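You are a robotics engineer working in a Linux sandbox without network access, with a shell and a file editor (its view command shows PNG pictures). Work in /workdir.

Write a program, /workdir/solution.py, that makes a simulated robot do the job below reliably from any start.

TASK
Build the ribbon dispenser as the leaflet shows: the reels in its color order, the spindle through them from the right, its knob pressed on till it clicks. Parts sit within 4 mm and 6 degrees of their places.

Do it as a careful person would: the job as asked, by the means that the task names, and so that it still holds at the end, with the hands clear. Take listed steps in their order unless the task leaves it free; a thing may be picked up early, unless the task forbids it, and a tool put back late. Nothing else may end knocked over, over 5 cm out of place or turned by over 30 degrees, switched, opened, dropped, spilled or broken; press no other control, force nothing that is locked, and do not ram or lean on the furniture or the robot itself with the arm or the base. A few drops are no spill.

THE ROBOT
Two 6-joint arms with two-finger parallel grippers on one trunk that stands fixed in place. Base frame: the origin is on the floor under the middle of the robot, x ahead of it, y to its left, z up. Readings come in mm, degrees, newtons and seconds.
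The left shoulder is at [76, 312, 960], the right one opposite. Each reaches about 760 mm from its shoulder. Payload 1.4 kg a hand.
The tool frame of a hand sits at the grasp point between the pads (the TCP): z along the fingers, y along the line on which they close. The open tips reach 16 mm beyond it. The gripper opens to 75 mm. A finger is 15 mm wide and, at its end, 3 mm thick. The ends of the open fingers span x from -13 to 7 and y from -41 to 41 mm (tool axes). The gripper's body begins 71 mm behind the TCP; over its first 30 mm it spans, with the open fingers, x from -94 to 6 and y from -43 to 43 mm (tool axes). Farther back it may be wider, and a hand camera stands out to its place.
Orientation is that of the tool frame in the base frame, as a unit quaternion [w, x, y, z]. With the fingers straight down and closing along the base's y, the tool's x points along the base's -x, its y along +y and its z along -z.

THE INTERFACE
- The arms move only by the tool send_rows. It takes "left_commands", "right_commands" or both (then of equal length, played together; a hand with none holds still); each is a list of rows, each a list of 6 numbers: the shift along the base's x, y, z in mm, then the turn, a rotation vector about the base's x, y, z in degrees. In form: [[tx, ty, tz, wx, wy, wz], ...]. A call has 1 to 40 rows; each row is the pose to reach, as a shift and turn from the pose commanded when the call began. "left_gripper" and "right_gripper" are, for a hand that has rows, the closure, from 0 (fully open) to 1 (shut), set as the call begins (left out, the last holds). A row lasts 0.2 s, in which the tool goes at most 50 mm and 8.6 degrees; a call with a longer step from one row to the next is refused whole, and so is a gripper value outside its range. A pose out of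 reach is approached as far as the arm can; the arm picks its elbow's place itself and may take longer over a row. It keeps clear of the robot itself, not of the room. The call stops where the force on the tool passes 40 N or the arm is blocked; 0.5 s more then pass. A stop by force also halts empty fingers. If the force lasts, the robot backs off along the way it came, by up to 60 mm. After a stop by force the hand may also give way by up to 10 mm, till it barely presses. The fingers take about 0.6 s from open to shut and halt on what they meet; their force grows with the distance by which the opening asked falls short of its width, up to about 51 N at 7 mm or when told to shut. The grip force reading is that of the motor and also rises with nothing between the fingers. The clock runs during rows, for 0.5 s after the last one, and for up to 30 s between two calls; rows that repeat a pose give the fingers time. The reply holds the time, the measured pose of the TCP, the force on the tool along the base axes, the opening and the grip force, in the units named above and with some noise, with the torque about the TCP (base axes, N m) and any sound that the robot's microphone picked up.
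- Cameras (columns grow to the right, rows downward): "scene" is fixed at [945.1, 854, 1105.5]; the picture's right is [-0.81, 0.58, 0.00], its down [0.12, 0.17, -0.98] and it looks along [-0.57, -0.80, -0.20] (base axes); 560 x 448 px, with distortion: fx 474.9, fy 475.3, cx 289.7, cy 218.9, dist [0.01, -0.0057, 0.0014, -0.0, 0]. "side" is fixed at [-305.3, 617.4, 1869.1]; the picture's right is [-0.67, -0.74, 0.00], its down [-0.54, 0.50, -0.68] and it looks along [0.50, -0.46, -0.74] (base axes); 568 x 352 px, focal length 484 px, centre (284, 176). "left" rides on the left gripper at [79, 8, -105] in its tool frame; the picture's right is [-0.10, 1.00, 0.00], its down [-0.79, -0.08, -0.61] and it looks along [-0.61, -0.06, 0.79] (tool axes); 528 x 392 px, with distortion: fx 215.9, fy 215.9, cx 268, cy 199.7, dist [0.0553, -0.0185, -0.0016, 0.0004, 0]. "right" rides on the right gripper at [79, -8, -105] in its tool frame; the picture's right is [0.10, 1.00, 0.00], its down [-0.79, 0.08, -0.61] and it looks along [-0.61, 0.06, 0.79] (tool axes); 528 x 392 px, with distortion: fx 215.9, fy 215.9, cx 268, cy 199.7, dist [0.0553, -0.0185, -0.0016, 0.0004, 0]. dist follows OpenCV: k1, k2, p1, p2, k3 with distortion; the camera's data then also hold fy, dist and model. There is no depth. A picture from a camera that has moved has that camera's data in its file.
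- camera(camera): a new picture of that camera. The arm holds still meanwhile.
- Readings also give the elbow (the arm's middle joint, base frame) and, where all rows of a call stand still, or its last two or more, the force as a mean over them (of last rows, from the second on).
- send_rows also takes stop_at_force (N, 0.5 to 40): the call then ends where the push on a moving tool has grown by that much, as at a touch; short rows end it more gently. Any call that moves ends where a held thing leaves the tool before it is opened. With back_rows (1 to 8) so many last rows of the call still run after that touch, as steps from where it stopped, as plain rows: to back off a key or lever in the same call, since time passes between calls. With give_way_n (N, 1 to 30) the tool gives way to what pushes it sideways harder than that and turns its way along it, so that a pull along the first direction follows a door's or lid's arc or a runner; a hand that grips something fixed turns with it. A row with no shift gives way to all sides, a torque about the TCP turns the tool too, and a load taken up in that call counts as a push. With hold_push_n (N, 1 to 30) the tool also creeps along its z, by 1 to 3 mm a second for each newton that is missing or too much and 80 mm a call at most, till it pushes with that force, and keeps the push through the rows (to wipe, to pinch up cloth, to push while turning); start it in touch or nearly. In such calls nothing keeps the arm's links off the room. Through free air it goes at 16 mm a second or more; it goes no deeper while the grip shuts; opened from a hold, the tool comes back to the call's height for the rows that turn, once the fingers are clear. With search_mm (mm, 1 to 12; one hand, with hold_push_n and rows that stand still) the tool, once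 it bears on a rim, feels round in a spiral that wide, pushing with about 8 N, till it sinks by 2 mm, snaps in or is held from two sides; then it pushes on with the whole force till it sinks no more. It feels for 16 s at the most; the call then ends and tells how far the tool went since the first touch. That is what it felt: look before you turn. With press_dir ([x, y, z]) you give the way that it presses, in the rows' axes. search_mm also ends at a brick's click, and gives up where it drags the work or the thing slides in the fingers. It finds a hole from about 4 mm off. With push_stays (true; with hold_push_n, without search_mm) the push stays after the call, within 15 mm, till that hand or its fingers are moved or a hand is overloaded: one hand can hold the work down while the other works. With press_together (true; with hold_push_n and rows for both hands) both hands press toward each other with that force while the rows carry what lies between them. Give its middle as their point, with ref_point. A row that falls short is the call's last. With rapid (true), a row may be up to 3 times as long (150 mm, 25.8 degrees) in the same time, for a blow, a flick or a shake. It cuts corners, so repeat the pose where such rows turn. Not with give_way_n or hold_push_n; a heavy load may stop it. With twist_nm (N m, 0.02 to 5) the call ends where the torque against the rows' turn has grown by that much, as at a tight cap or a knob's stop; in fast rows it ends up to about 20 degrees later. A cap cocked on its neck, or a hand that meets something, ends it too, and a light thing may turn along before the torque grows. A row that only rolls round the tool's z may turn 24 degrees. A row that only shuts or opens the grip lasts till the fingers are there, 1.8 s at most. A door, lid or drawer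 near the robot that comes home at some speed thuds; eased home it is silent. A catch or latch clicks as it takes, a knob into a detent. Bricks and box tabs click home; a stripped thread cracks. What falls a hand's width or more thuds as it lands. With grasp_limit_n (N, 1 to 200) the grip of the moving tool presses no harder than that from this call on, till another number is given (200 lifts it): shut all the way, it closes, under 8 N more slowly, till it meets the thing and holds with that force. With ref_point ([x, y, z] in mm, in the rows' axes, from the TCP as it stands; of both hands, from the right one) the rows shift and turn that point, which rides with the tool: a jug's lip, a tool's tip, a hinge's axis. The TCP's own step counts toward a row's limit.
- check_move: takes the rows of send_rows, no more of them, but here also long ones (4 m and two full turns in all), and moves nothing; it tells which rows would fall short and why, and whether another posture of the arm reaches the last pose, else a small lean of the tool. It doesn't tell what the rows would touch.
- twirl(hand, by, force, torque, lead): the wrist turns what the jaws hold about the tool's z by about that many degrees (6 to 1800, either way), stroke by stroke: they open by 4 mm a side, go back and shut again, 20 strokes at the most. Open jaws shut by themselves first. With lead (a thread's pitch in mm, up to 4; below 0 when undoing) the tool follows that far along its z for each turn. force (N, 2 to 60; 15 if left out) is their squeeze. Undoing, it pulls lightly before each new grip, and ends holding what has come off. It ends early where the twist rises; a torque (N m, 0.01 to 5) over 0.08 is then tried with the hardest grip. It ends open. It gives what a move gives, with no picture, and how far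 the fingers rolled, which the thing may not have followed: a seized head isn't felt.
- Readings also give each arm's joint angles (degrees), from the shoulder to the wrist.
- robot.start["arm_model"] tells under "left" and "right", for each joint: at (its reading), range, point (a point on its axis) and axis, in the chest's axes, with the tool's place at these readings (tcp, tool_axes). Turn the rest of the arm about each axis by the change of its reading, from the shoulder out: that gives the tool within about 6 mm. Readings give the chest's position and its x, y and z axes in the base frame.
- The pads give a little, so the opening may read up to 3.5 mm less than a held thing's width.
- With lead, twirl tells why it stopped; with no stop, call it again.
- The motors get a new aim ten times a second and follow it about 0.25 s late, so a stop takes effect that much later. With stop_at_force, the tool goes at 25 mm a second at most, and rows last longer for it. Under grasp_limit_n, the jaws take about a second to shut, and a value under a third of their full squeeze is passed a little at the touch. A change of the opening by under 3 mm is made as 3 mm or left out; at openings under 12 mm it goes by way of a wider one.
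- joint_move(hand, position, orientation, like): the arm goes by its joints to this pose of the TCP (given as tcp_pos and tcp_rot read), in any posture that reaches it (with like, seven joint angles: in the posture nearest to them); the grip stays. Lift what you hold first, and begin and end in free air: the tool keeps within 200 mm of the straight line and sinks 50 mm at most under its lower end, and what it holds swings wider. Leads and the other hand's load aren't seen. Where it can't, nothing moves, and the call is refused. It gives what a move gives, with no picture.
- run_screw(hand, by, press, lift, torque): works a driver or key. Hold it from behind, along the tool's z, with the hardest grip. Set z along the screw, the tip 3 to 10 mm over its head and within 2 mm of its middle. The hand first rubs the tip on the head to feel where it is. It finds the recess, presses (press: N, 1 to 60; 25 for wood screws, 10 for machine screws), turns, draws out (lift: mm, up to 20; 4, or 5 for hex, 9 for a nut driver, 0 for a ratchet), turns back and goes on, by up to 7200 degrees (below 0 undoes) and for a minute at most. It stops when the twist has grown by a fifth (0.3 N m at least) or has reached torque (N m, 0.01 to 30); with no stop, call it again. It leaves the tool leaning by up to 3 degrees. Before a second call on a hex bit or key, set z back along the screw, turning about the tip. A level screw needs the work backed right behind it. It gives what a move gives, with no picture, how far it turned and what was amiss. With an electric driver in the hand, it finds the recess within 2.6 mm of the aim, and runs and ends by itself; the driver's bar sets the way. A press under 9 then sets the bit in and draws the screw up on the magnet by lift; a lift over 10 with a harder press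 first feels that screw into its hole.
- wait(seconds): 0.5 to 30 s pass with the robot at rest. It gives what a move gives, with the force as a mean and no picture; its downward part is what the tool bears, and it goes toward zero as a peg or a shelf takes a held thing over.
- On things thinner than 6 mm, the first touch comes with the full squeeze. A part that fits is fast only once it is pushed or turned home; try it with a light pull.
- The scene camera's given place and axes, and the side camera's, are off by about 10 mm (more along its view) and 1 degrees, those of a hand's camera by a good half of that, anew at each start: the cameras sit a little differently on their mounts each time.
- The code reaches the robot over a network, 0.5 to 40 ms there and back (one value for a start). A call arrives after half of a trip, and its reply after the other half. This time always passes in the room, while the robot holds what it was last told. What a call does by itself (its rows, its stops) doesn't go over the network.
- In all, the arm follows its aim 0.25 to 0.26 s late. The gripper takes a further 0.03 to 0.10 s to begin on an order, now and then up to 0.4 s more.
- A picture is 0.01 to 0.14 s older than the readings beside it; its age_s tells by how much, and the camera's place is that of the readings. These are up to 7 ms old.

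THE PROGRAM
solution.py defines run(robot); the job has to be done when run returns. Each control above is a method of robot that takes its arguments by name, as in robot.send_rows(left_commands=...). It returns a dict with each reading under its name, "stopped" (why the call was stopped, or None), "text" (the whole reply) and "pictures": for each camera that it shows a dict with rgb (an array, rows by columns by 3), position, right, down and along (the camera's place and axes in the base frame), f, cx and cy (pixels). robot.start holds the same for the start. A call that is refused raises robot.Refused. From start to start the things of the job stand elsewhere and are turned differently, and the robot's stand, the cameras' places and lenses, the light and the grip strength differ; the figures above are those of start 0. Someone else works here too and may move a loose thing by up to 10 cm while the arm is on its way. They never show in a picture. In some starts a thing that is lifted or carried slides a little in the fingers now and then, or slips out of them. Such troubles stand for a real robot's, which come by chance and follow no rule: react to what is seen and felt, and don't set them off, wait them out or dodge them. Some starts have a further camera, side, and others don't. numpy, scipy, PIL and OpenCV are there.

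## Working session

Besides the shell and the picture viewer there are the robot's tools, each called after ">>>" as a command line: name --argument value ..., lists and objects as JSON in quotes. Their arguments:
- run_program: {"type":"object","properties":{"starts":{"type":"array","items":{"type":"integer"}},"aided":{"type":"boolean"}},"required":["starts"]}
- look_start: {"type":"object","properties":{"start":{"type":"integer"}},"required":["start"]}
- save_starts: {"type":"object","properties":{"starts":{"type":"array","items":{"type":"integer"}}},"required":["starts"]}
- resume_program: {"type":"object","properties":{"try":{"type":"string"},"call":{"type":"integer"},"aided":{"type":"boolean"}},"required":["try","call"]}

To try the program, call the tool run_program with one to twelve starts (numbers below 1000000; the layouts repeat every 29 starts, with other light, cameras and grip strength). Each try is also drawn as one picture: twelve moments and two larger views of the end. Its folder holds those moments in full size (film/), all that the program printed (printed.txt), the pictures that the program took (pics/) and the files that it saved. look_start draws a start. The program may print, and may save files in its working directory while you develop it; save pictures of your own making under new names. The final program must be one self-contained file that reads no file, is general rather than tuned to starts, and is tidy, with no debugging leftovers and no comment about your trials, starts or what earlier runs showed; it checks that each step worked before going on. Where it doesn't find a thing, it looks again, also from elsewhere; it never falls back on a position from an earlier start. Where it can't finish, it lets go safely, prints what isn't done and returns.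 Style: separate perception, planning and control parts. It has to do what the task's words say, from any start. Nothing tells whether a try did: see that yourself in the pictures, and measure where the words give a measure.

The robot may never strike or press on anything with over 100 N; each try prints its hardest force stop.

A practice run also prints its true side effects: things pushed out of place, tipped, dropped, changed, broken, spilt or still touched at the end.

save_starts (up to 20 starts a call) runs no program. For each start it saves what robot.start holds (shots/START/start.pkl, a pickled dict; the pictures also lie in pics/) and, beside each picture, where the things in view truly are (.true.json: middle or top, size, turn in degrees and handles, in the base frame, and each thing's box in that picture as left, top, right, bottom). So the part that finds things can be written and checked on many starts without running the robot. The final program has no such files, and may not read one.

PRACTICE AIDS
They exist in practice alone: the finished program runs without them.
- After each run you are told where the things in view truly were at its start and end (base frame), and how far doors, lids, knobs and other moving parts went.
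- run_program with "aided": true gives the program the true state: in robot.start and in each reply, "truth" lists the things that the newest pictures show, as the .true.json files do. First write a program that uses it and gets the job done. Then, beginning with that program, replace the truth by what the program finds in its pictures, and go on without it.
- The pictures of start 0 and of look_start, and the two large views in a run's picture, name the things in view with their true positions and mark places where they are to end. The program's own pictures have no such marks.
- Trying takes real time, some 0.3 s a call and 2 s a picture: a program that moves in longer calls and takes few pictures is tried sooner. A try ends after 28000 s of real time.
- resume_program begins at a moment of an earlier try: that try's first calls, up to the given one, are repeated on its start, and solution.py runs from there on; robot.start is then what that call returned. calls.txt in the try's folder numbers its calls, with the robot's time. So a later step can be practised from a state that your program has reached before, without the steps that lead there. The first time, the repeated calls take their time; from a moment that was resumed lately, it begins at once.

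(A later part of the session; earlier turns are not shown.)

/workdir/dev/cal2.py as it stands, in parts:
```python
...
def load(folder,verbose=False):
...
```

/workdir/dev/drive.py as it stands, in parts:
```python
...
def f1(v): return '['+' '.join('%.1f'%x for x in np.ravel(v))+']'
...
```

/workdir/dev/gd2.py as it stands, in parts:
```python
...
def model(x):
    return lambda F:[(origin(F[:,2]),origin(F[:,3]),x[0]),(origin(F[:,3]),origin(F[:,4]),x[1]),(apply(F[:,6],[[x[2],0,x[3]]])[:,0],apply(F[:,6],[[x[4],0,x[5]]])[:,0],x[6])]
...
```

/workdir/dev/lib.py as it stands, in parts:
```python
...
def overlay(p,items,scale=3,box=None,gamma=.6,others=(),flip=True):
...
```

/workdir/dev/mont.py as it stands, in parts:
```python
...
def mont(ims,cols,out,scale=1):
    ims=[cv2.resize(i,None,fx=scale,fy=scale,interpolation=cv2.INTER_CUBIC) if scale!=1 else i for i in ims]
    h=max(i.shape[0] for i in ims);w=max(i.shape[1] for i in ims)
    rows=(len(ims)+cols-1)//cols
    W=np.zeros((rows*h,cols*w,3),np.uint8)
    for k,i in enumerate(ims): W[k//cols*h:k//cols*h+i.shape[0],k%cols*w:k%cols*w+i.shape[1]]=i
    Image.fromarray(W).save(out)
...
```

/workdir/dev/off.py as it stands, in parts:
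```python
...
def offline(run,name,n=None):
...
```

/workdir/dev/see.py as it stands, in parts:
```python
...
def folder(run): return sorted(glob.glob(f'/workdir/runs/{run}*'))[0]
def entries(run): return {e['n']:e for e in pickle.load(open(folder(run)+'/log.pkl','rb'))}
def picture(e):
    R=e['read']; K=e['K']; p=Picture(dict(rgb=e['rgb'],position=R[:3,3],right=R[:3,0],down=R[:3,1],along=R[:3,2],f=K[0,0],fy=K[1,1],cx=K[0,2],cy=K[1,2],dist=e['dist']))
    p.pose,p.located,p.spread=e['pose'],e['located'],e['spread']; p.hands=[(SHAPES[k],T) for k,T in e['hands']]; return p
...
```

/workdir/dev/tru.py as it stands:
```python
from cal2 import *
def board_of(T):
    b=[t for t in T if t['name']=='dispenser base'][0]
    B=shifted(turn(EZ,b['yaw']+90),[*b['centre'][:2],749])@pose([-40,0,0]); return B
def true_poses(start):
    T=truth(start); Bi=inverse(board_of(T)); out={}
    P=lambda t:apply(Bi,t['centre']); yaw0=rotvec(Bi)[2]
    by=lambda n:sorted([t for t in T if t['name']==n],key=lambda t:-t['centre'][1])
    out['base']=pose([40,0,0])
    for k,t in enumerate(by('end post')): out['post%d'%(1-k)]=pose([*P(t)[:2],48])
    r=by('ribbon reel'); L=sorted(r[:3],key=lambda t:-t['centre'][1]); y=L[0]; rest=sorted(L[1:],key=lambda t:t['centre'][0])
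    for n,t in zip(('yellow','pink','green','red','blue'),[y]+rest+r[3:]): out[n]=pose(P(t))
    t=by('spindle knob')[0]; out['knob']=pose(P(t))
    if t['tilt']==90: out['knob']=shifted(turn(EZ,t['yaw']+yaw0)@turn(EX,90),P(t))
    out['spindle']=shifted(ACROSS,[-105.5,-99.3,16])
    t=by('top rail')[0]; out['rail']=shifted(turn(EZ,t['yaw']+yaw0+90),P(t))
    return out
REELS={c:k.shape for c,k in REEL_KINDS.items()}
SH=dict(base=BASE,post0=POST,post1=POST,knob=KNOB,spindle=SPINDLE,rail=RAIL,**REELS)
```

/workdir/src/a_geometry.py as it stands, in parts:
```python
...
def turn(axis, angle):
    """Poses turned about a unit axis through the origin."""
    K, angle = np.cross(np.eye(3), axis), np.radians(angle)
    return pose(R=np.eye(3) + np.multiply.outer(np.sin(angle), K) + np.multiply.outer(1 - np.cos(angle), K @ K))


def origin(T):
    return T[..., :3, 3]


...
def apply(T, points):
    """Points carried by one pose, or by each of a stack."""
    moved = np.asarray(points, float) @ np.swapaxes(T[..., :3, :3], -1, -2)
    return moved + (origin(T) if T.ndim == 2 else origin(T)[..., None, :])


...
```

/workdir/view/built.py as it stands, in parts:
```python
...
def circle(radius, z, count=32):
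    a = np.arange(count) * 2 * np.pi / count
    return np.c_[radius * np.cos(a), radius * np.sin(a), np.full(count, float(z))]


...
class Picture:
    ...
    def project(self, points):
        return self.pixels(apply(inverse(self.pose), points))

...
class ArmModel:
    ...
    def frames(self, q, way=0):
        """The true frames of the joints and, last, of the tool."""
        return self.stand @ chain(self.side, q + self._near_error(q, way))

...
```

```bash
cd /workdir; grep -l "leant" runs/03[3-7]*/calls.txt runs/03[3-7]*/printed.txt 2>/dev/null; cat dev/st.sh; cat dev/see.py; cat dev/full.py; cat dev/off.py
```

```text
#!/bin/bash
# setbacks and oddities of a batch
for d in /workdir/runs/$1_*; do echo "== $(basename $d)"; grep -E "^[a-zA-Z]|NOT|hidden|stopped|fall short|out of reach|heard" $d/full.txt | grep -v "heard: snap" | sed 's/^ *//; s/ would fall short.*(row [0-9]*:/ REFUSED/; s/; short by.*//' | cut -c1-${W:-110} | uniq -f1 | tr '\n' ';' | cut -c1-${M:-1500}; echo; done
"""usage: see.py run part r call call ... : crops round a part with the fitted outlines"""
from drive import *
from crop import crop
KIT=Kit(); BY={p.name:p for p in [KIT.base]+KIT.parts}
def folder(run): return sorted(glob.glob(f'/workdir/runs/{run}*'))[0]
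def entries(run): return {e['n']:e for e in pickle.load(open(folder(run)+'/log.pkl','rb'))}
def picture(e):
    R=e['read']; K=e['K']; p=Picture(dict(rgb=e['rgb'],position=R[:3,3],right=R[:3,0],down=R[:3,1],along=R[:3,2],f=K[0,0],fy=K[1,1],cx=K[0,2],cy=K[1,2],dist=e['dist']))
    p.pose,p.located,p.spread=e['pose'],e['located'],e['spread']; p.hands=[(SHAPES[k],T) for k,T in e['hands']]; return p
def name_of(s): return [n for n in BY if n.startswith(s)][0]
if __name__=='__main__':
    E=entries(sys.argv[1]); names=[name_of(s) for s in sys.argv[2].split(',')]; r=float(sys.argv[3]); ims=[]; size=int(os.environ.get('S',300))
    for n in sys.argv[4:]:
        e=E[int(n)]; p=picture(e); T=e['parts'][names[0]]
        items=[(BY[k].shape,e['parts'][k]) for k in names if e['parts'][k] is not None]*(not os.environ.get('RAW'))+(p.hands[:2] if os.environ.get('F') else [])
        at=apply(T,eval(os.environ.get('AT','[0,0,0]')))
        ims.append(lab(crop(p,at,r,size,items) if r else overlay(p,items,1),n))
    mont(ims,int(os.environ.get('C',4)),'/workdir/view/a.png')
import sys
sys.path.insert(0,'/workdir/dev')
from drive import *
@guarded
def run(robot):
    b=start(robot)
    wrap(Scout,'survey',lambda *a:save(b,'survey'))
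    wrap(Builder,'fit',lambda b,r,pre,part:pre or save(b,str(b.kit.parts.index(part))),lambda b,part:part.seated)
    try: b.build()
    except (GiveUp,Setback) as e: print('GIVEUP',e)
    b.withdraw()
from see import *
class NoRobot:
    def __init__(s): s.start=pickle.load(open('/workdir/shots/0/start.pkl','rb')); s.n=0
def offline(run,name,n=None):
    b=Builder(NoRobot()); restore(b,folder(run)+f'/state_{name}.pkl')
    if n:
        E=entries(run)
        for k in sorted(E):
            if k<=n:
                a=[a for a in b.rig.arms if a.name==E[k]['arm']][0]; a.q,a.way,a.opening=E[k]['q'],E[k]['way'],E[k]['opening']
        for p in [b.kit.base]+b.kit.parts: p.lies=E[n]['parts'][p.name]
    return b
def hold(b,part,arm): part.in_hand=inverse(arm.tool())@part.lies; part.holder=arm; arm.load=part
```

```bash
cd /workdir; grep -c "leant" runs/03[3-7]*/full.txt | grep -v ":0"; grep -n "leant" runs/037_start19/full.txt runs/036_start10/full.txt | cut -c1-300; cat dev/drive.py; ls runs/037_start19
```

```text
runs/036_start10/full.txt:8
runs/037_start19/full.txt:1
runs/037_start19/full.txt:144:   [556] the right forearm leant on something, up to 8 N
runs/036_start10/full.txt:35:   [123] the right forearm leant on something, up to 10 N
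runs/036_start10/full.txt:36:   [125] the right forearm leant on something, up to 7 N
runs/036_start10/full.txt:37:   [127] the right forearm leant on something, up to 6 N
runs/036_start10/full.txt:38:   [129] the right forearm leant on something, up to 6 N
runs/036_start10/full.txt:39:   [131] the right forearm leant on something, up to 6 N
runs/036_start10/full.txt:40:   [132] the right forearm leant on something, up to 6 N
runs/036_start10/full.txt:41:   [134] the right forearm leant on something, up to 6 N
runs/036_start10/full.txt:44:   [137] the right forearm leant on something, up to 5 N
"""Development harness: logs, pickles state, keeps pictures with overlays."""
import lib
from lib import *
from tru import board_of
import traceback,functools
LOG=[]; MOVES=[]
class Counting:
    def __init__(s,robot): s._r=robot; s.n=0; s.last=robot.start; s.truth=robot.start.get('truth'); s.texts=[]
    def __getattr__(s,k):
        v=getattr(s._r,k)
        if k in('start','Refused') or not callable(v): return v
        def f(**kw):
            s.n+=1; r=v(**kw)
            if 't' in r: s.last=r
            if r.get('truth'): s.truth=r['truth']
            tx=r.get('text','')
            odd=[l for l in tx.split('\n') if l and not l.startswith(('t:','left_','right_','chest','Picture','picture','left joints allow','right joints allow')) and 'stops so far' not in l]
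            if odd and k!='camera' and tx!='every row is in reach': print('   [%d] %s'%(s.n,' | '.join(odd)[:260]))
            return r
        return f
def state(b):
    return dict(n=b.rig.robot.n,arms=[{k:v for k,v in vars(a).items() if k not in('rig','load')} for a in b.rig.arms],
        parts=[dict({k:v for k,v in vars(p).items() if k not in('kind','shape','holder','seat')},holder=p.holder.name if p.holder else None) for p in [b.kit.base]+b.kit.parts])
def save(b,name): pickle.dump(state(b),open(f'state_{name}.pkl','wb')); print('== saved',name,'call',b.rig.robot.n,'t %.0f'%b.rig.robot.last['t'],'real %.0f'%(time.time()-T0),flush=True)
def restore(b,path):
    s=pickle.load(open(path,'rb')) if isinstance(path,str) else path
    if hasattr(b.rig,'robot'): b.rig.robot.n=s['n']
    for a,d in zip(b.rig.arms,s['arms']): vars(a).update(d); a.load=None
    for p,d in zip([b.kit.base]+b.kit.parts,s['parts']):
        vars(p).update(d); p.holder={a.name:a for a in b.rig.arms}.get(d['holder'])
        if p.holder: p.holder.load=p
def f1(v): return '['+' '.join('%.1f'%x for x in np.ravel(v))+']'
def wrap(cls,name,after=None,before=None):
    old=getattr(cls,name)
    @functools.wraps(old)
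    def new(self,*a,**k):
        pre=before(self,*a,**k) if before else None
        r=old(self,*a,**k)
        if after: after(self,r,pre,*a,**k)
        return r
    setattr(cls,name,new)
def desc(T):
    z=T[:3,2]; return 'yaw%.0f tilt%.0f'%(np.degrees(np.arctan2(z[1],z[0])),np.degrees(np.arccos(np.clip(-z[2],-1,1))))
def rel(kit,part):
    home=part.kind.nearest(kit.home(part),part.pose); d=difference(part.pose,home); R=kit.base.lies[:3,:3].T
    return 'tips '+f1((apply(part.pose,part.kind.tips)-apply(home,part.kind.tips))@R.T)+' turn '+f1(R@d[3:])
T0=time.time()
def instrument(level=1):
    def looked(w,p,pre,arm):
        LOG.append(dict(n=w.rig.robot.n,arm=arm.name,pose=p.pose,located=p.located,fit=p.grid_fit,state=state(types.SimpleNamespace(rig=w.rig,kit=w.kit)) if 0 else None,
           tool=arm.tool(),opening=arm.opening,parts={q.name:q.pose for q in [w.kit.base]+w.kit.parts},K=p.K,dist=p.dist,rgb=p.rgb,read=p.read_pose,q=arm.q,way=arm.way,hands=[(SHAPE_ID.get(id(s)),T) for s,T in p.hands],spread=p.spread))
        if level>1 or not p.located: print('   [%d] look %s %s'%(w.rig.robot.n,arm.name,'model off '+f1(difference(p.pose,pre)) if p.located else 'NOT located %d %.2f'%p.grid_fit))
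    wrap(Watch,'look',looked,lambda w,arm:arm.model.camera(arm.q,arm.way))
    def upd(w,r,pre,part,pictures,*a,**k):
        if part.pose is not None:
            for e in LOG[-len(pictures):]: e['parts'][part.name]=part.pose
        d=difference(part.pose,pre) if pre is not None and part.pose is not None else None
        if r is Seen.HIDDEN: print('   [%d] %s hidden'%(w.rig.robot.n,part.name)); return
        r=r in(True,Seen.THERE)
        if level>1 or not r or d is None or norm(d)>2.5: print('   [%d] %s%s %s'%(w.rig.robot.n,part.name,' held' if part.holder else '','NOT SURE' if not r else 'moved '+f1(d) if d is not None else 'at '+f1(origin(part.pose))))
    for n in('follow','search'): wrap(Watch,n,upd,lambda w,part,*a,**k:part.pose)
    def planned(t,r,pre,*a):
        hold,ch=r; cost=hold.cost; print('[%d] PLAN %s: %s w%d %s'%(t.planner.rig.robot.n,t.part.name,hold.arm.name,hold.grasp.width,desc(t.part.pose@hold.grasp.tool)),'direct' if not ch else 'ASIDE' if not ch[0] else ('air' if ch[2] else 'mat')+' to %s w%d at %s'%(ch[0].arm.name,ch[0].grasp.width,f1(origin(ch[1]))),'cost %.1f  %.1fs'%(cost,time.time()-pre))
    wrap(Raking,'plan',lambda t,r,pre:print('[%d] RAKE'%t.planner.rig.robot.n,r[1].name,'from',f1(origin(r[0].before)),'at',f1(r[0].place),f1(r[0].way),r[0].length,'to',f1(origin(r[0].after)),'turn %.0f'%difference(r[0].after,r[0].before)[5]))
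    wrap(Transfer,"plan",planned,lambda t,*a:time.time())
    wrap(Seater,'measure',lambda s,r,pre,arms,*ps,**k:print('   [%d] measured'%s.rig.robot.n,rel(s.kit,arms[0].load),'base',f1(difference(s.kit.base.lies,pre)[[0,1,5]])),lambda s,*a,**k:s.kit.base.lies)
    def lined(arm,r,pre,path,free=True):
        if arm.load and not free and B and norm(origin(arm.load.pose)-origin(B[0].kit.home(arm.load)))<arm.load.kind.entry+30: print('   [%d] line ->'%arm.rig.robot.n,rel(B[0].kit,arm.load),'F',f1(arm.rig.robot.last[arm.name+'_contact_force']))
    wrap(Arm,'follow',lined)
    wrap(Arm,'follow',lambda a,r,pre,path,free=True:MOVES.append(dict(pre,name=a.name,n=a.rig.robot.n,path=np.array(path),end=a.q,free=free,load=bool(a.load))),lambda a,*x,**k:dict(start=a.q,way=a.way,lag=a.lag.copy()))
    def aimed_(s,r,pre,part,mouth,aside):
        arm=part.holder; w=s.kit.base.lies[:3,:3]@part.kind.way_in; sl=arm.stroke_for(apply(part.pose,part.kind.tips).mean(0),w)[1]; old=part.in_hand; h=s.kit.progress(part)[0]-mouth
        part.in_hand=inverse(arm.tool())@shifted(part.pose,sl*h); print('   [%d] aimed in %d, J%d, hover %.1f'%(s.rig.robot.n,s.rig.robot.n-pre,np.argmax(abs(r))+1,h),rel(s.kit,part),'aside',f1(aside)); part.in_hand=old
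    wrap(Seater,'aim',aimed_,lambda s,*a:s.rig.robot.n)
    wrap(Handler,'grasp',lambda h,r,pre,part,arm,g,**k:print('   [%d] grasped, opening %.1f'%(h.rig.robot.n,arm.opening)))
    wrap(Scout,'review',lambda s,r,pre:print('[%d] REVIEW'%s.rig.robot.n,' '.join('%.1f/%.1f/%.1f'%s.kit.progress(p) for p in s.kit.parts if p.seated)))
    def checked(s,r,pre,part,eyes,*a): print('[%d] %s %s'%(s.rig.robot.n,'SEATED' if part.seated else 'NOT SEEN SEATED',part.name),rel(s.kit,part),'base',f1(difference(s.kit.base.lies,pose([40,0,0]))[[0,1,5]]))
    wrap(Seater,'check',checked)
import types
B=[]
SHAPES=dict(f1=FINGERS[1],f2=FINGERS[-1],palm=PALM,cam=CAMERA_HOUSING,wrist=WRIST_LINK,fore=FOREARM_LINK); SHAPE_ID={id(v):k for k,v in SHAPES.items()}
def start(robot,resume=None,level=1):
    instrument(level); b=Builder(Counting(robot)); B.append(b)
    if resume: restore(b,resume)
    return b
def finish():
    pickle.dump(LOG,open('log.pkl','wb')); pickle.dump(MOVES,open('moves.pkl','wb')); print('calls',B[0].rig.robot.n,'pictures',len(LOG),'real %.0f'%(time.time()-T0))
def guarded(f):
    def run(robot):
        real=sys.stdout; sys.stdout=open('full.txt','w',buffering=1)
        try: f(robot)
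        except Exception: print(''.join(traceback.format_exc().splitlines(True)[-5:]))
        finally:
            finish(); sys.stdout.close(); sys.stdout=real
            L=open('full.txt').read().splitlines(); import re
            keep=[l for l in L if re.match(r'[a-zA-Z]',l) or 'stopped' in l]
            print('\n'.join(l[:140] for l in keep[-8:])); print('seated:',[p.name[:3] for p in B[0].kit.parts if p.seated])
    return run
calls.txt
film
film.png
full.txt
log.pkl
moves.pkl
pics
printed.txt
solution.py
state_0.pkl
state_1.pkl
state_2.pkl
state_3.pkl
state_4.pkl
state_5.pkl
state_6.pkl
state_7.pkl
state_8.pkl
state_9.pkl
state_survey.pkl
```

```bash
cd /workdir; sed -n 28,50p runs/036_start10/full.txt | cut -c1-170; sed -n 138,150p runs/037_start19/full.txt | cut -c1-170; cat > dev/t.py <<'E'
from off import *
for run,n,st in (('036_start10',123,'0'),('037_start19',556,'8')):
    M=pickle.load(open(folder(run)+'/moves.pkl','rb'))
    b=offline(run,st,n)
    for m in M:
        if n-2<=m['n']<=n+1 and m['name']=='right':
            a=[a for a in b.rig.arms if a.name=='right'][0]
            print(run,m['n'],len(m['path']),f1(m['start']),f1(m['end']))
            for q in [m['start'],m['path'][len(m['path'])//2],m['end']]:
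                F=a.model.frames(q)
                print('   elbow',f1(origin(F[2])),'j3',f1(origin(F[3])),'j4',f1(origin(F[4])),'tool',f1(origin(F[6])))
    print('base',f1(origin(b.kit.base.lies)))
E
python3 dev/t.py
```

```text
   [101] aimed in 3, J2, hover 4.1 tips [-0.3 -0.2 16.0 -0.3 -0.0 16.0] turn [-0.5 0.0 0.4] aside [0.0 0.0 0.0]
   [102] line -> tips [-0.2 0.5 5.3 -0.2 0.6 5.2] turn [0.2 0.3 0.2] F [1.1 -0.8 -0.7]
   [103] line -> tips [0.7 0.5 -0.1 0.7 0.5 -0.1] turn [0.1 -0.0 0.1] F [-1.6 0.3 0.0]
[108] SEATED left post tips [0.2 0.3 0.1 0.2 0.2 0.0] turn [0.1 0.1 -0.1] base [-0.1 -0.1 0.0]
== saved 1 call 108 t 219 real 302
[108] PLAN red reel: right w56 yaw3 tilt0 air to left w22 at [-100.0 78.8 114.0] cost 0.7  1.0s
   [116] grasped, opening 54.5
   [123] the right forearm leant on something, up to 10 N
   [125] the right forearm leant on something, up to 7 N
   [127] the right forearm leant on something, up to 6 N
   [129] the right forearm leant on something, up to 6 N
   [131] the right forearm leant on something, up to 6 N
   [132] the right forearm leant on something, up to 6 N
   [134] the right forearm leant on something, up to 6 N
   [134] grasped, opening 21.5
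[135] PLAN red reel: left w22 yaw-42 tilt21 direct cost 0.0  0.1s
   [137] the right forearm leant on something, up to 5 N
   [143] base NOT SURE
red reel: the base is not seen where it should be
   [150] base moved [0.7 -38.5 0.0 -0.0 0.0 -0.6]
[150] PLAN red reel: left w22 yaw0 tilt60 direct cost 0.0  0.1s
   [158] measured tips [0.3 0.3 60.9] turn [-0.3 0.0 0.2] base [0.2 0.3 -0.1]
   [161] aimed in 3, J2, hover 5.0 tips [-0.5 0.1 19.0] turn [-0.9 -0.0 0.2] aside [0.0 0.0 0.0]
   [520] line -> tips [-0.0 1.2 -1.3] turn [-0.4 -0.0 -0.2] F [1.3 -0.7 -0.7]
   [526] heard: snap
[535] SEATED knob tips [-0.1 -0.0 0.1] turn [-0.5 -0.0 0.2] base [0.2 0.1 -0.0]
== saved 8 call 535 t 997 real 856
[545] PLAN top rail: right w30 yaw-9 tilt34 direct cost 0.7  0.4s
   [552] grasped, opening 29.0
   [556] the right forearm leant on something, up to 8 N
   [562] measured tips [-2.0 -2.1 32.8 -3.2 -2.1 32.1] turn [-0.2 0.6 0.4] base [0.1 -0.0 -0.2]
   [564] aimed in 2, J2, hover 3.4 tips [0.0 -0.4 12.0 0.4 -0.4 12.0] turn [-0.0 0.1 -0.1] aside [0.0 0.0 0.0]
   [570] measured tips [0.9 0.3 15.7 0.7 0.3 15.4] turn [-0.1 0.0 0.1] base [0.0 -0.1 0.0]
   [570] aimed in 0, J2, hover 3.6 tips [0.3 0.1 12.1 0.0 0.1 11.9] turn [-0.1 0.0 0.1] aside [0.0 0.0 0.0]
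   [571] line -> tips [-0.3 -0.2 1.1 -0.3 -0.2 0.7] turn [-0.1 0.3 -0.0] F [7.0 1.4 0.3]
   [572] line -> tips [-0.1 -0.2 0.2 -0.1 -0.2 -0.2] turn [-0.1 0.1 0.0] F [5.4 1.5 0.7]Traceback (most recent call last):
  File "/workdir/dev/t.py", line 4, in <module>
    b=offline(run,st,n)
  File "/workdir/dev/off.py", line 11, in offline
    for p in [b.kit.base]+b.kit.parts: p.lies=E[n]['parts'][p.name]
                                              ~^^^
KeyError: 123
```

```bash
cd /workdir; cat > dev/t.py <<'E'
from off import *
for run,n,st,k in (('036_start10',123,'1',124),('037_start19',556,'8',555)):
    M=pickle.load(open(folder(run)+'/moves.pkl','rb'))
    E=entries(run); k=min(E,key=lambda x:abs(x-k))
    b=offline(run,st,k)
    for m in M:
        if n-2<=m['n']<=n+1 and m['name']=='right':
            a=[a for a in b.rig.arms if a.name=='right'][0]
            print(run,m['n'],len(m['path']),f1(m['start']),f1(m['end']),'miss',f1(m['end']-m['path'][-1]))
            for q in list(m['path'][::max(1,len(m['path'])//5)])+[m['end']]:
                F=a.model.frames(q)
                print('   sh',f1(origin(F[1])),'elbow',f1(origin(F[2])),'j3',f1(origin(F[3])),'j4',f1(origin(F[4])),'tool',f1(origin(F[6])))
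    print('base',f1(origin(b.kit.base.lies)))
E
python3 dev/t.py; RAW=1 python3 dev/see.py 036_start10 base 0 128 130
```

```text
036_start10 123 49 [-1.2 52.2 70.2 56.2 91.2 -6.9] [13.8 49.4 99.3 53.6 20.4 70.3] miss [1.1 -1.7 -1.1 -3.2 0.4 0.1]
   sh [-371.1 -169.5 208.8] elbow [-164.1 -174.7 372.6] j3 [75.5 -180.4 294.2] j4 [75.7 -180.3 220.2] tool [32.3 -184.6 53.8]
   sh [-371.1 -168.9 208.8] elbow [-180.3 -167.8 391.3] j3 [70.0 -166.1 359.6] j4 [75.3 -166.0 285.8] tool [43.5 -164.8 116.8]
   sh [-371.6 -164.4 208.8] elbow [-232.6 -131.5 430.8] j3 [12.9 -74.1 423.8] j4 [52.9 -64.8 362.3] tool [101.9 -2.6 209.6]
   sh [-372.8 -160.9 208.8] elbow [-285.1 -121.0 454.6] j3 [-54.9 -18.9 468.3] j4 [3.0 6.6 429.8] tool [84.2 128.9 340.2]
   sh [-372.4 -161.9 208.8] elbow [-249.8 -114.5 437.8] j3 [-19.1 -27.0 385.4] j4 [18.7 -12.8 323.4] tool [29.0 119.9 214.4]
   sh [-371.6 -164.4 208.8] elbow [-178.2 -118.5 382.5] j3 [-3.1 -77.6 205.7] j4 [-31.9 -84.5 137.9] tool [-93.4 75.0 118.2]
   sh [-371.6 -164.3 208.8] elbow [-178.1 -117.1 382.1] j3 [-4.3 -75.3 204.2] j4 [-32.4 -82.2 136.1] tool [-91.6 78.9 124.6]
base [39.9 -0.1 0.0]
037_start19 557 61 [2.7 60.2 59.2 26.5 96.3 6.8] [13.7 56.5 43.7 68.6 51.2 -74.6] miss [0.1 0.2 0.6 0.1 0.5 -0.1]
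   sh [-430.3 -259.4 208.8] elbow [-202.3 -249.6 341.6] j3 [40.2 -239.4 272.8] j4 [80.4 -237.8 210.7] tool [134.4 -246.8 47.6]
   sh [-431.6 -267.6 208.8] elbow [-230.2 -348.0 359.2] j3 [4.4 -440.3 349.7] j4 [48.7 -457.3 292.9] tool [130.1 -443.8 142.0]
   sh [-436.8 -275.1 208.7] elbow [-302.1 -427.5 376.9] j3 [-137.6 -610.6 432.4] j4 [-100.5 -650.6 382.5] tool [24.7 -642.2 264.7]
   sh [-434.1 -272.0 208.7] elbow [-268.9 -395.3 373.7] j3 [-69.8 -541.8 423.6] j4 [-30.6 -569.8 367.4] tool [79.8 -534.2 240.3]
   sh [-430.3 -261.5 208.8] elbow [-216.5 -275.3 363.1] j3 [33.5 -291.3 392.8] j4 [60.4 -292.9 323.9] tool [101.9 -216.7 175.3]
   sh [-430.8 -255.5 208.8] elbow [-218.4 -203.6 356.8] j3 [26.1 -144.5 375.0] j4 [40.1 -141.4 302.4] tool [40.0 -68.0 146.9]
   sh [-430.8 -255.5 208.8] elbow [-218.1 -203.3 356.1] j3 [26.6 -143.9 371.1] j4 [39.5 -141.1 298.3] tool [37.6 -69.5 141.9]
base [40.2 0.1 -0.0]
```

View /workdir/view/a.png

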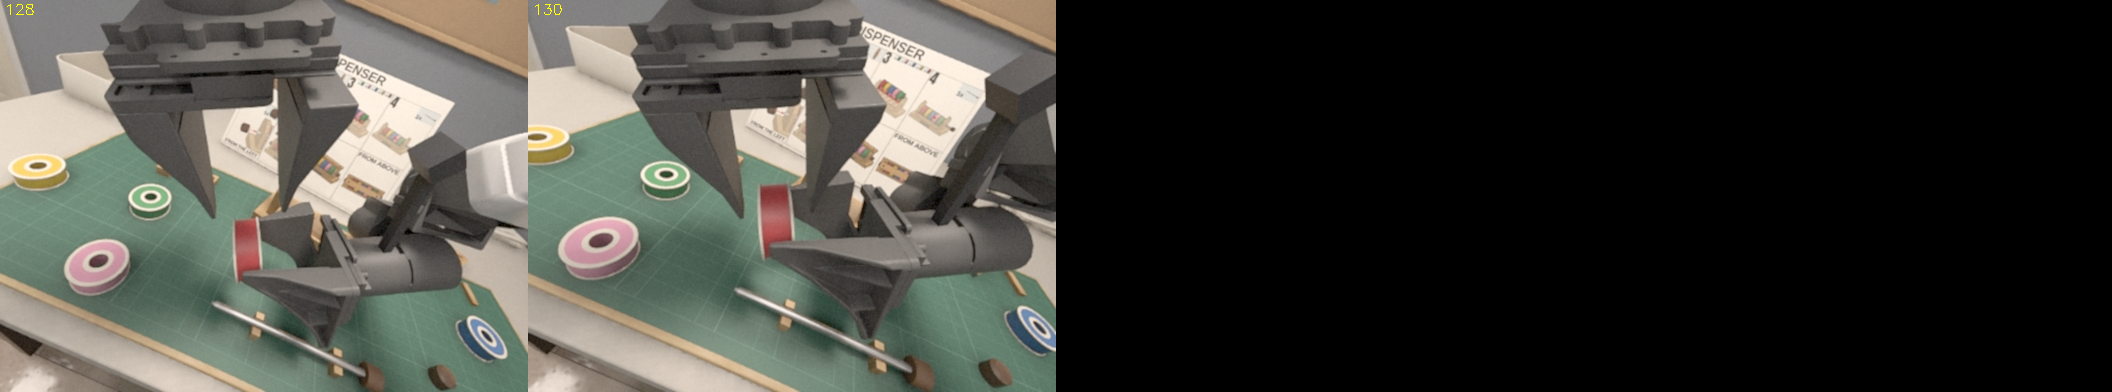

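```bash
cd /workdir; cat dev/crop.py | head -40; cat > dev/t.py <<'E'
from off import *
E=entries('036_start10')
print([ (n,e['arm']) for n,e in E.items() if 120<n<146])
ims=[]
for n in (128,130):
    e=E[n]; p=picture(e)
    items=[(s,T) for s,T in p.hands[3:]]
    im=overlay(p,items,2)
    ims.append(im[250:700,450:1056])
mont(ims,2,'/workdir/view/a.png')
E
python3 dev/t.py; ls runs/037_start19/film runs/036_start10/film
```

```text
from tru import *
def crop(p,X,r,size=220,items=(),gamma=.65):
    uv=p.project(np.array([X]))[0]; R=r*p.K[0,0]/apply(inverse(p.pose),X)[2]; k=size/2/R
    A=np.array([[-k,0,size/2+k*uv[0]],[0,-k,size/2+k*uv[1]]]); im=cv2.warpAffine((255*(p.rgb/255.)**gamma).astype(np.uint8),A,(size,size),flags=cv2.INTER_CUBIC)
    for j,(shape,T) in enumerate(items):
        rows=shape.outline(apply(inverse(T),origin(p.pose))); pts=apply(T,shape.edge[rows]); pts=pts[in_sight(p,pts,[])]
        for u in p.project(pts)@A[:,:2].T+A[:,2]: cv2.circle(im,tuple(int(x) for x in np.rint(u*16)),14,[(255,0,255),(0,255,255),(255,255,0),(255,0,0)][j%4],-1,cv2.LINE_AA,4)
    return im
if __name__=='__main__':
    ims=[]
    for s in(3,15,23):
        M,S=load(f'/workdir/runs/014_start{s}'); pics=[x.picture for n in S for x in S[n]]; P=true_poses(s)
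        for key in('post0','post1'):
            T=P["post0"]; side=-1 if key=='post0' else 1
            ps=[p for p in pics if side*unit(origin(p.pose)-origin(T))[1]>.35]; ims.append(crop(nearest_pictures(ps,POST,T,[],1)[0],origin(T),55))
        for key in('spindle','knob'):
            for p in nearest_pictures(pics,KNOB,P[key],[],2): ims.append(crop(p,origin(P[key]),28,items=[(SH[key],P[key])]))
    mont(ims,6,'/workdir/view/a.png')
[(124, 'right'), (128, 'left'), (130, 'left'), (135, 'left'), (142, 'left'), (143, 'right')]
runs/036_start10/film:
00_0s.png
01_40s.png
02_79s.png
03_133s.png
04_187s.png
05_270s.png
06_377s.png
07_528s.png
08_731s.png
09_858s.png
10_1007s.png
11_1178s.png

runs/037_start19/film:
00_0s.png
01_40s.png
02_65s.png
03_128s.png
04_202s.png
05_284s.png
06_355s.png
07_493s.png
08_684s.png
09_894s.png
10_997s.png
11_1125s.png
```

View /workdir/view/a.png

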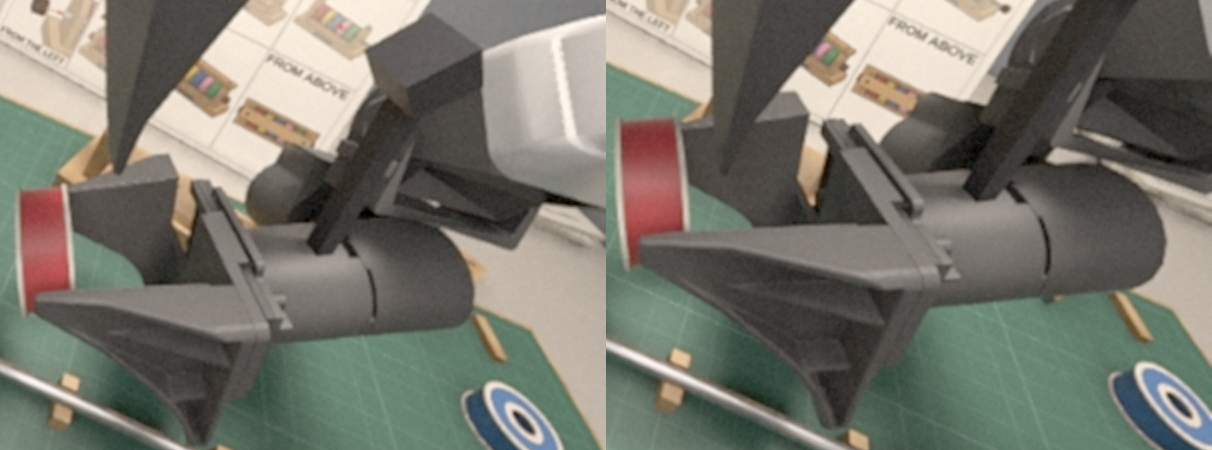

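```bash
cd /workdir; cat > dev/t.py <<'E'
from off import *
E=entries('036_start10')
ims=[]
for n in (128,130):
    e=E[n]; p=picture(e)
    items=[(s,T) for s,T in p.hands[3:]]
    p.hands=[]
    W=[T for s,T in items if s is WRIST_LINK][0]
    im=cv2.resize((255*(p.rgb/255.)**.6).astype(np.uint8),None,fx=3,fy=3,interpolation=cv2.INTER_CUBIC)
    for j,(s,T) in enumerate(items[2:]):
        pts=apply(T,s.edge)
        for u in p.project(pts)*3+1: cv2.circle(im,tuple(int(x) for x in u),1,[(255,0,255),(0,255,255),(255,255,0),(255,0,0)][j%4],-1)
    for x in (30,60,90,-60):
        pts=apply(W,apply(turn(EY,90),circle(28,x,48))+[0,0,-74])
        for u in p.project(pts)*3+1: cv2.circle(im,tuple(int(x) for x in u),1,(0,255,0),-1)
    ims.append(im[350:950,850:1584])
mont(ims,2,'/workdir/view/a.png')
E
python3 dev/t.py
```

```text
Traceback (most recent call last):
  File "/workdir/dev/t.py", line 12, in <module>
    for u in p.project(pts)*3+1: cv2.circle(im,tuple(int(x) for x in u),1,[(255,0,255),(0,255,255),(255,255,0),(255,0,0)][j%4],-1)
                                 ~~~~~~~~~~^^^^^^^^^^^^^^^^^^^^^^^^^^^^^^^^^^^^^^^^^^^^^^^^^^^^^^^^^^^^^^^^^^^^^^^^^^^^^^^^^^^^^^^
cv2.error: OpenCV(4.12.0) :-1: error: (-5:Bad argument) in function 'circle'
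> Overload resolution failed:
>  - Can't parse 'center'. Sequence item with index 0 has a wrong type
>  - Can't parse 'center'. Sequence item with index 0 has a wrong type
```

View /workdir/view/a.png

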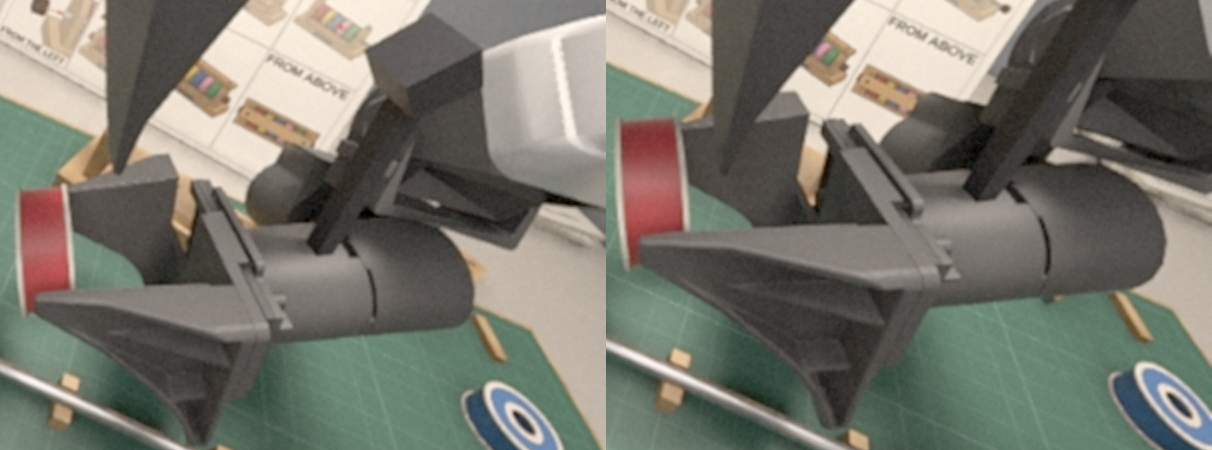

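```bash
cd /workdir; sed -i 's/for u in p.project(pts)\*3+1/for u in np.clip(np.nan_to_num(p.project(pts)*3+1),-9,5000)/' dev/t.py; python3 dev/t.py
```

```text
(no output)
```

View /workdir/view/a.png

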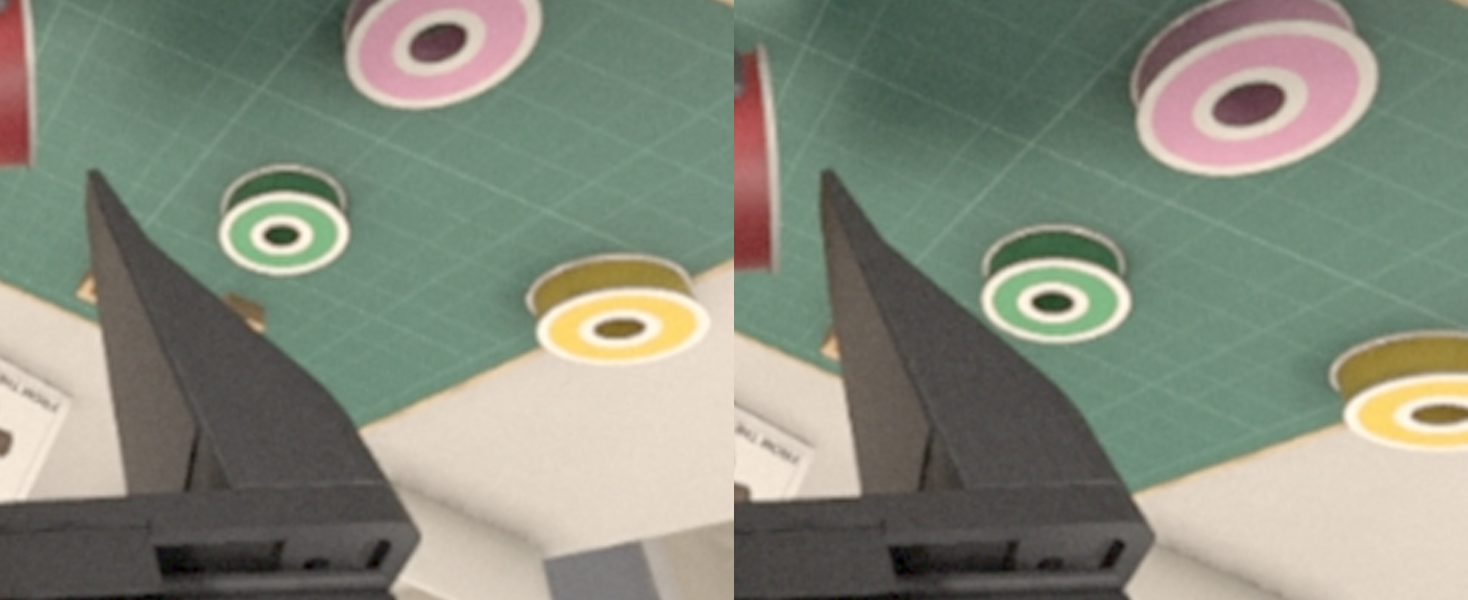

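```bash
cd /workdir; sed -i 's/ims.append(im\[350:950,850:1584\])/ims.append(np.ascontiguousarray(im[::-1,::-1][400:950,900:1584]))/' dev/t.py; python3 dev/t.py
```

```text
(no output)
```

View /workdir/view/a.png

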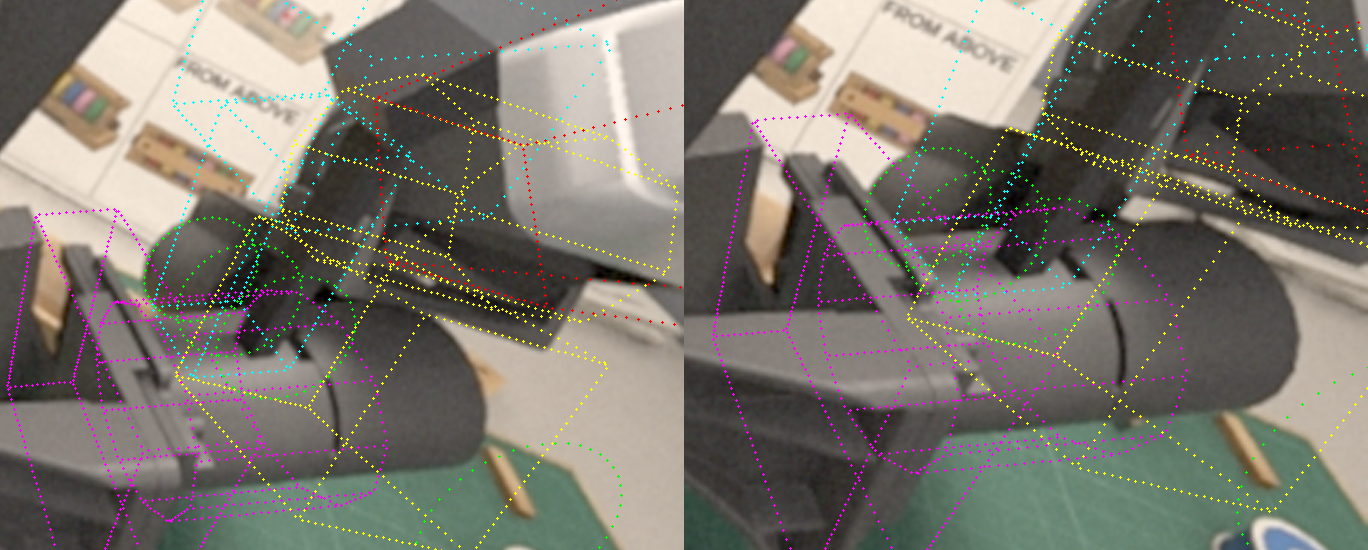

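```bash
cd /workdir; ls shots/19/pics; cat > dev/t.py <<'E'
from off import *
import json
ims=[cv2.imread(f)[...,::-1] for f in sorted(glob.glob('/workdir/shots/19/pics/*s[ci][ed]*.png'))]+[cv2.resize(cv2.imread('/workdir/runs/037_start19/film/10_997s.png')[...,::-1],(560,420))]
H=max(i.shape[0] for i in ims)
ims=[np.pad(i,((0,H-i.shape[0]),(0,0),(0,0))) for i in ims]
cv2.imwrite('/workdir/view/a.png',np.hstack(ims)[...,::-1])
E
python3 dev/t.py
```

```text
000_left.json
000_left.png
000_left.true.json
000_right.json
000_right.png
000_right.true.json
000_scene.json
000_scene.png
000_scene.true.json
000_side.json
000_side.png
000_side.true.json
```

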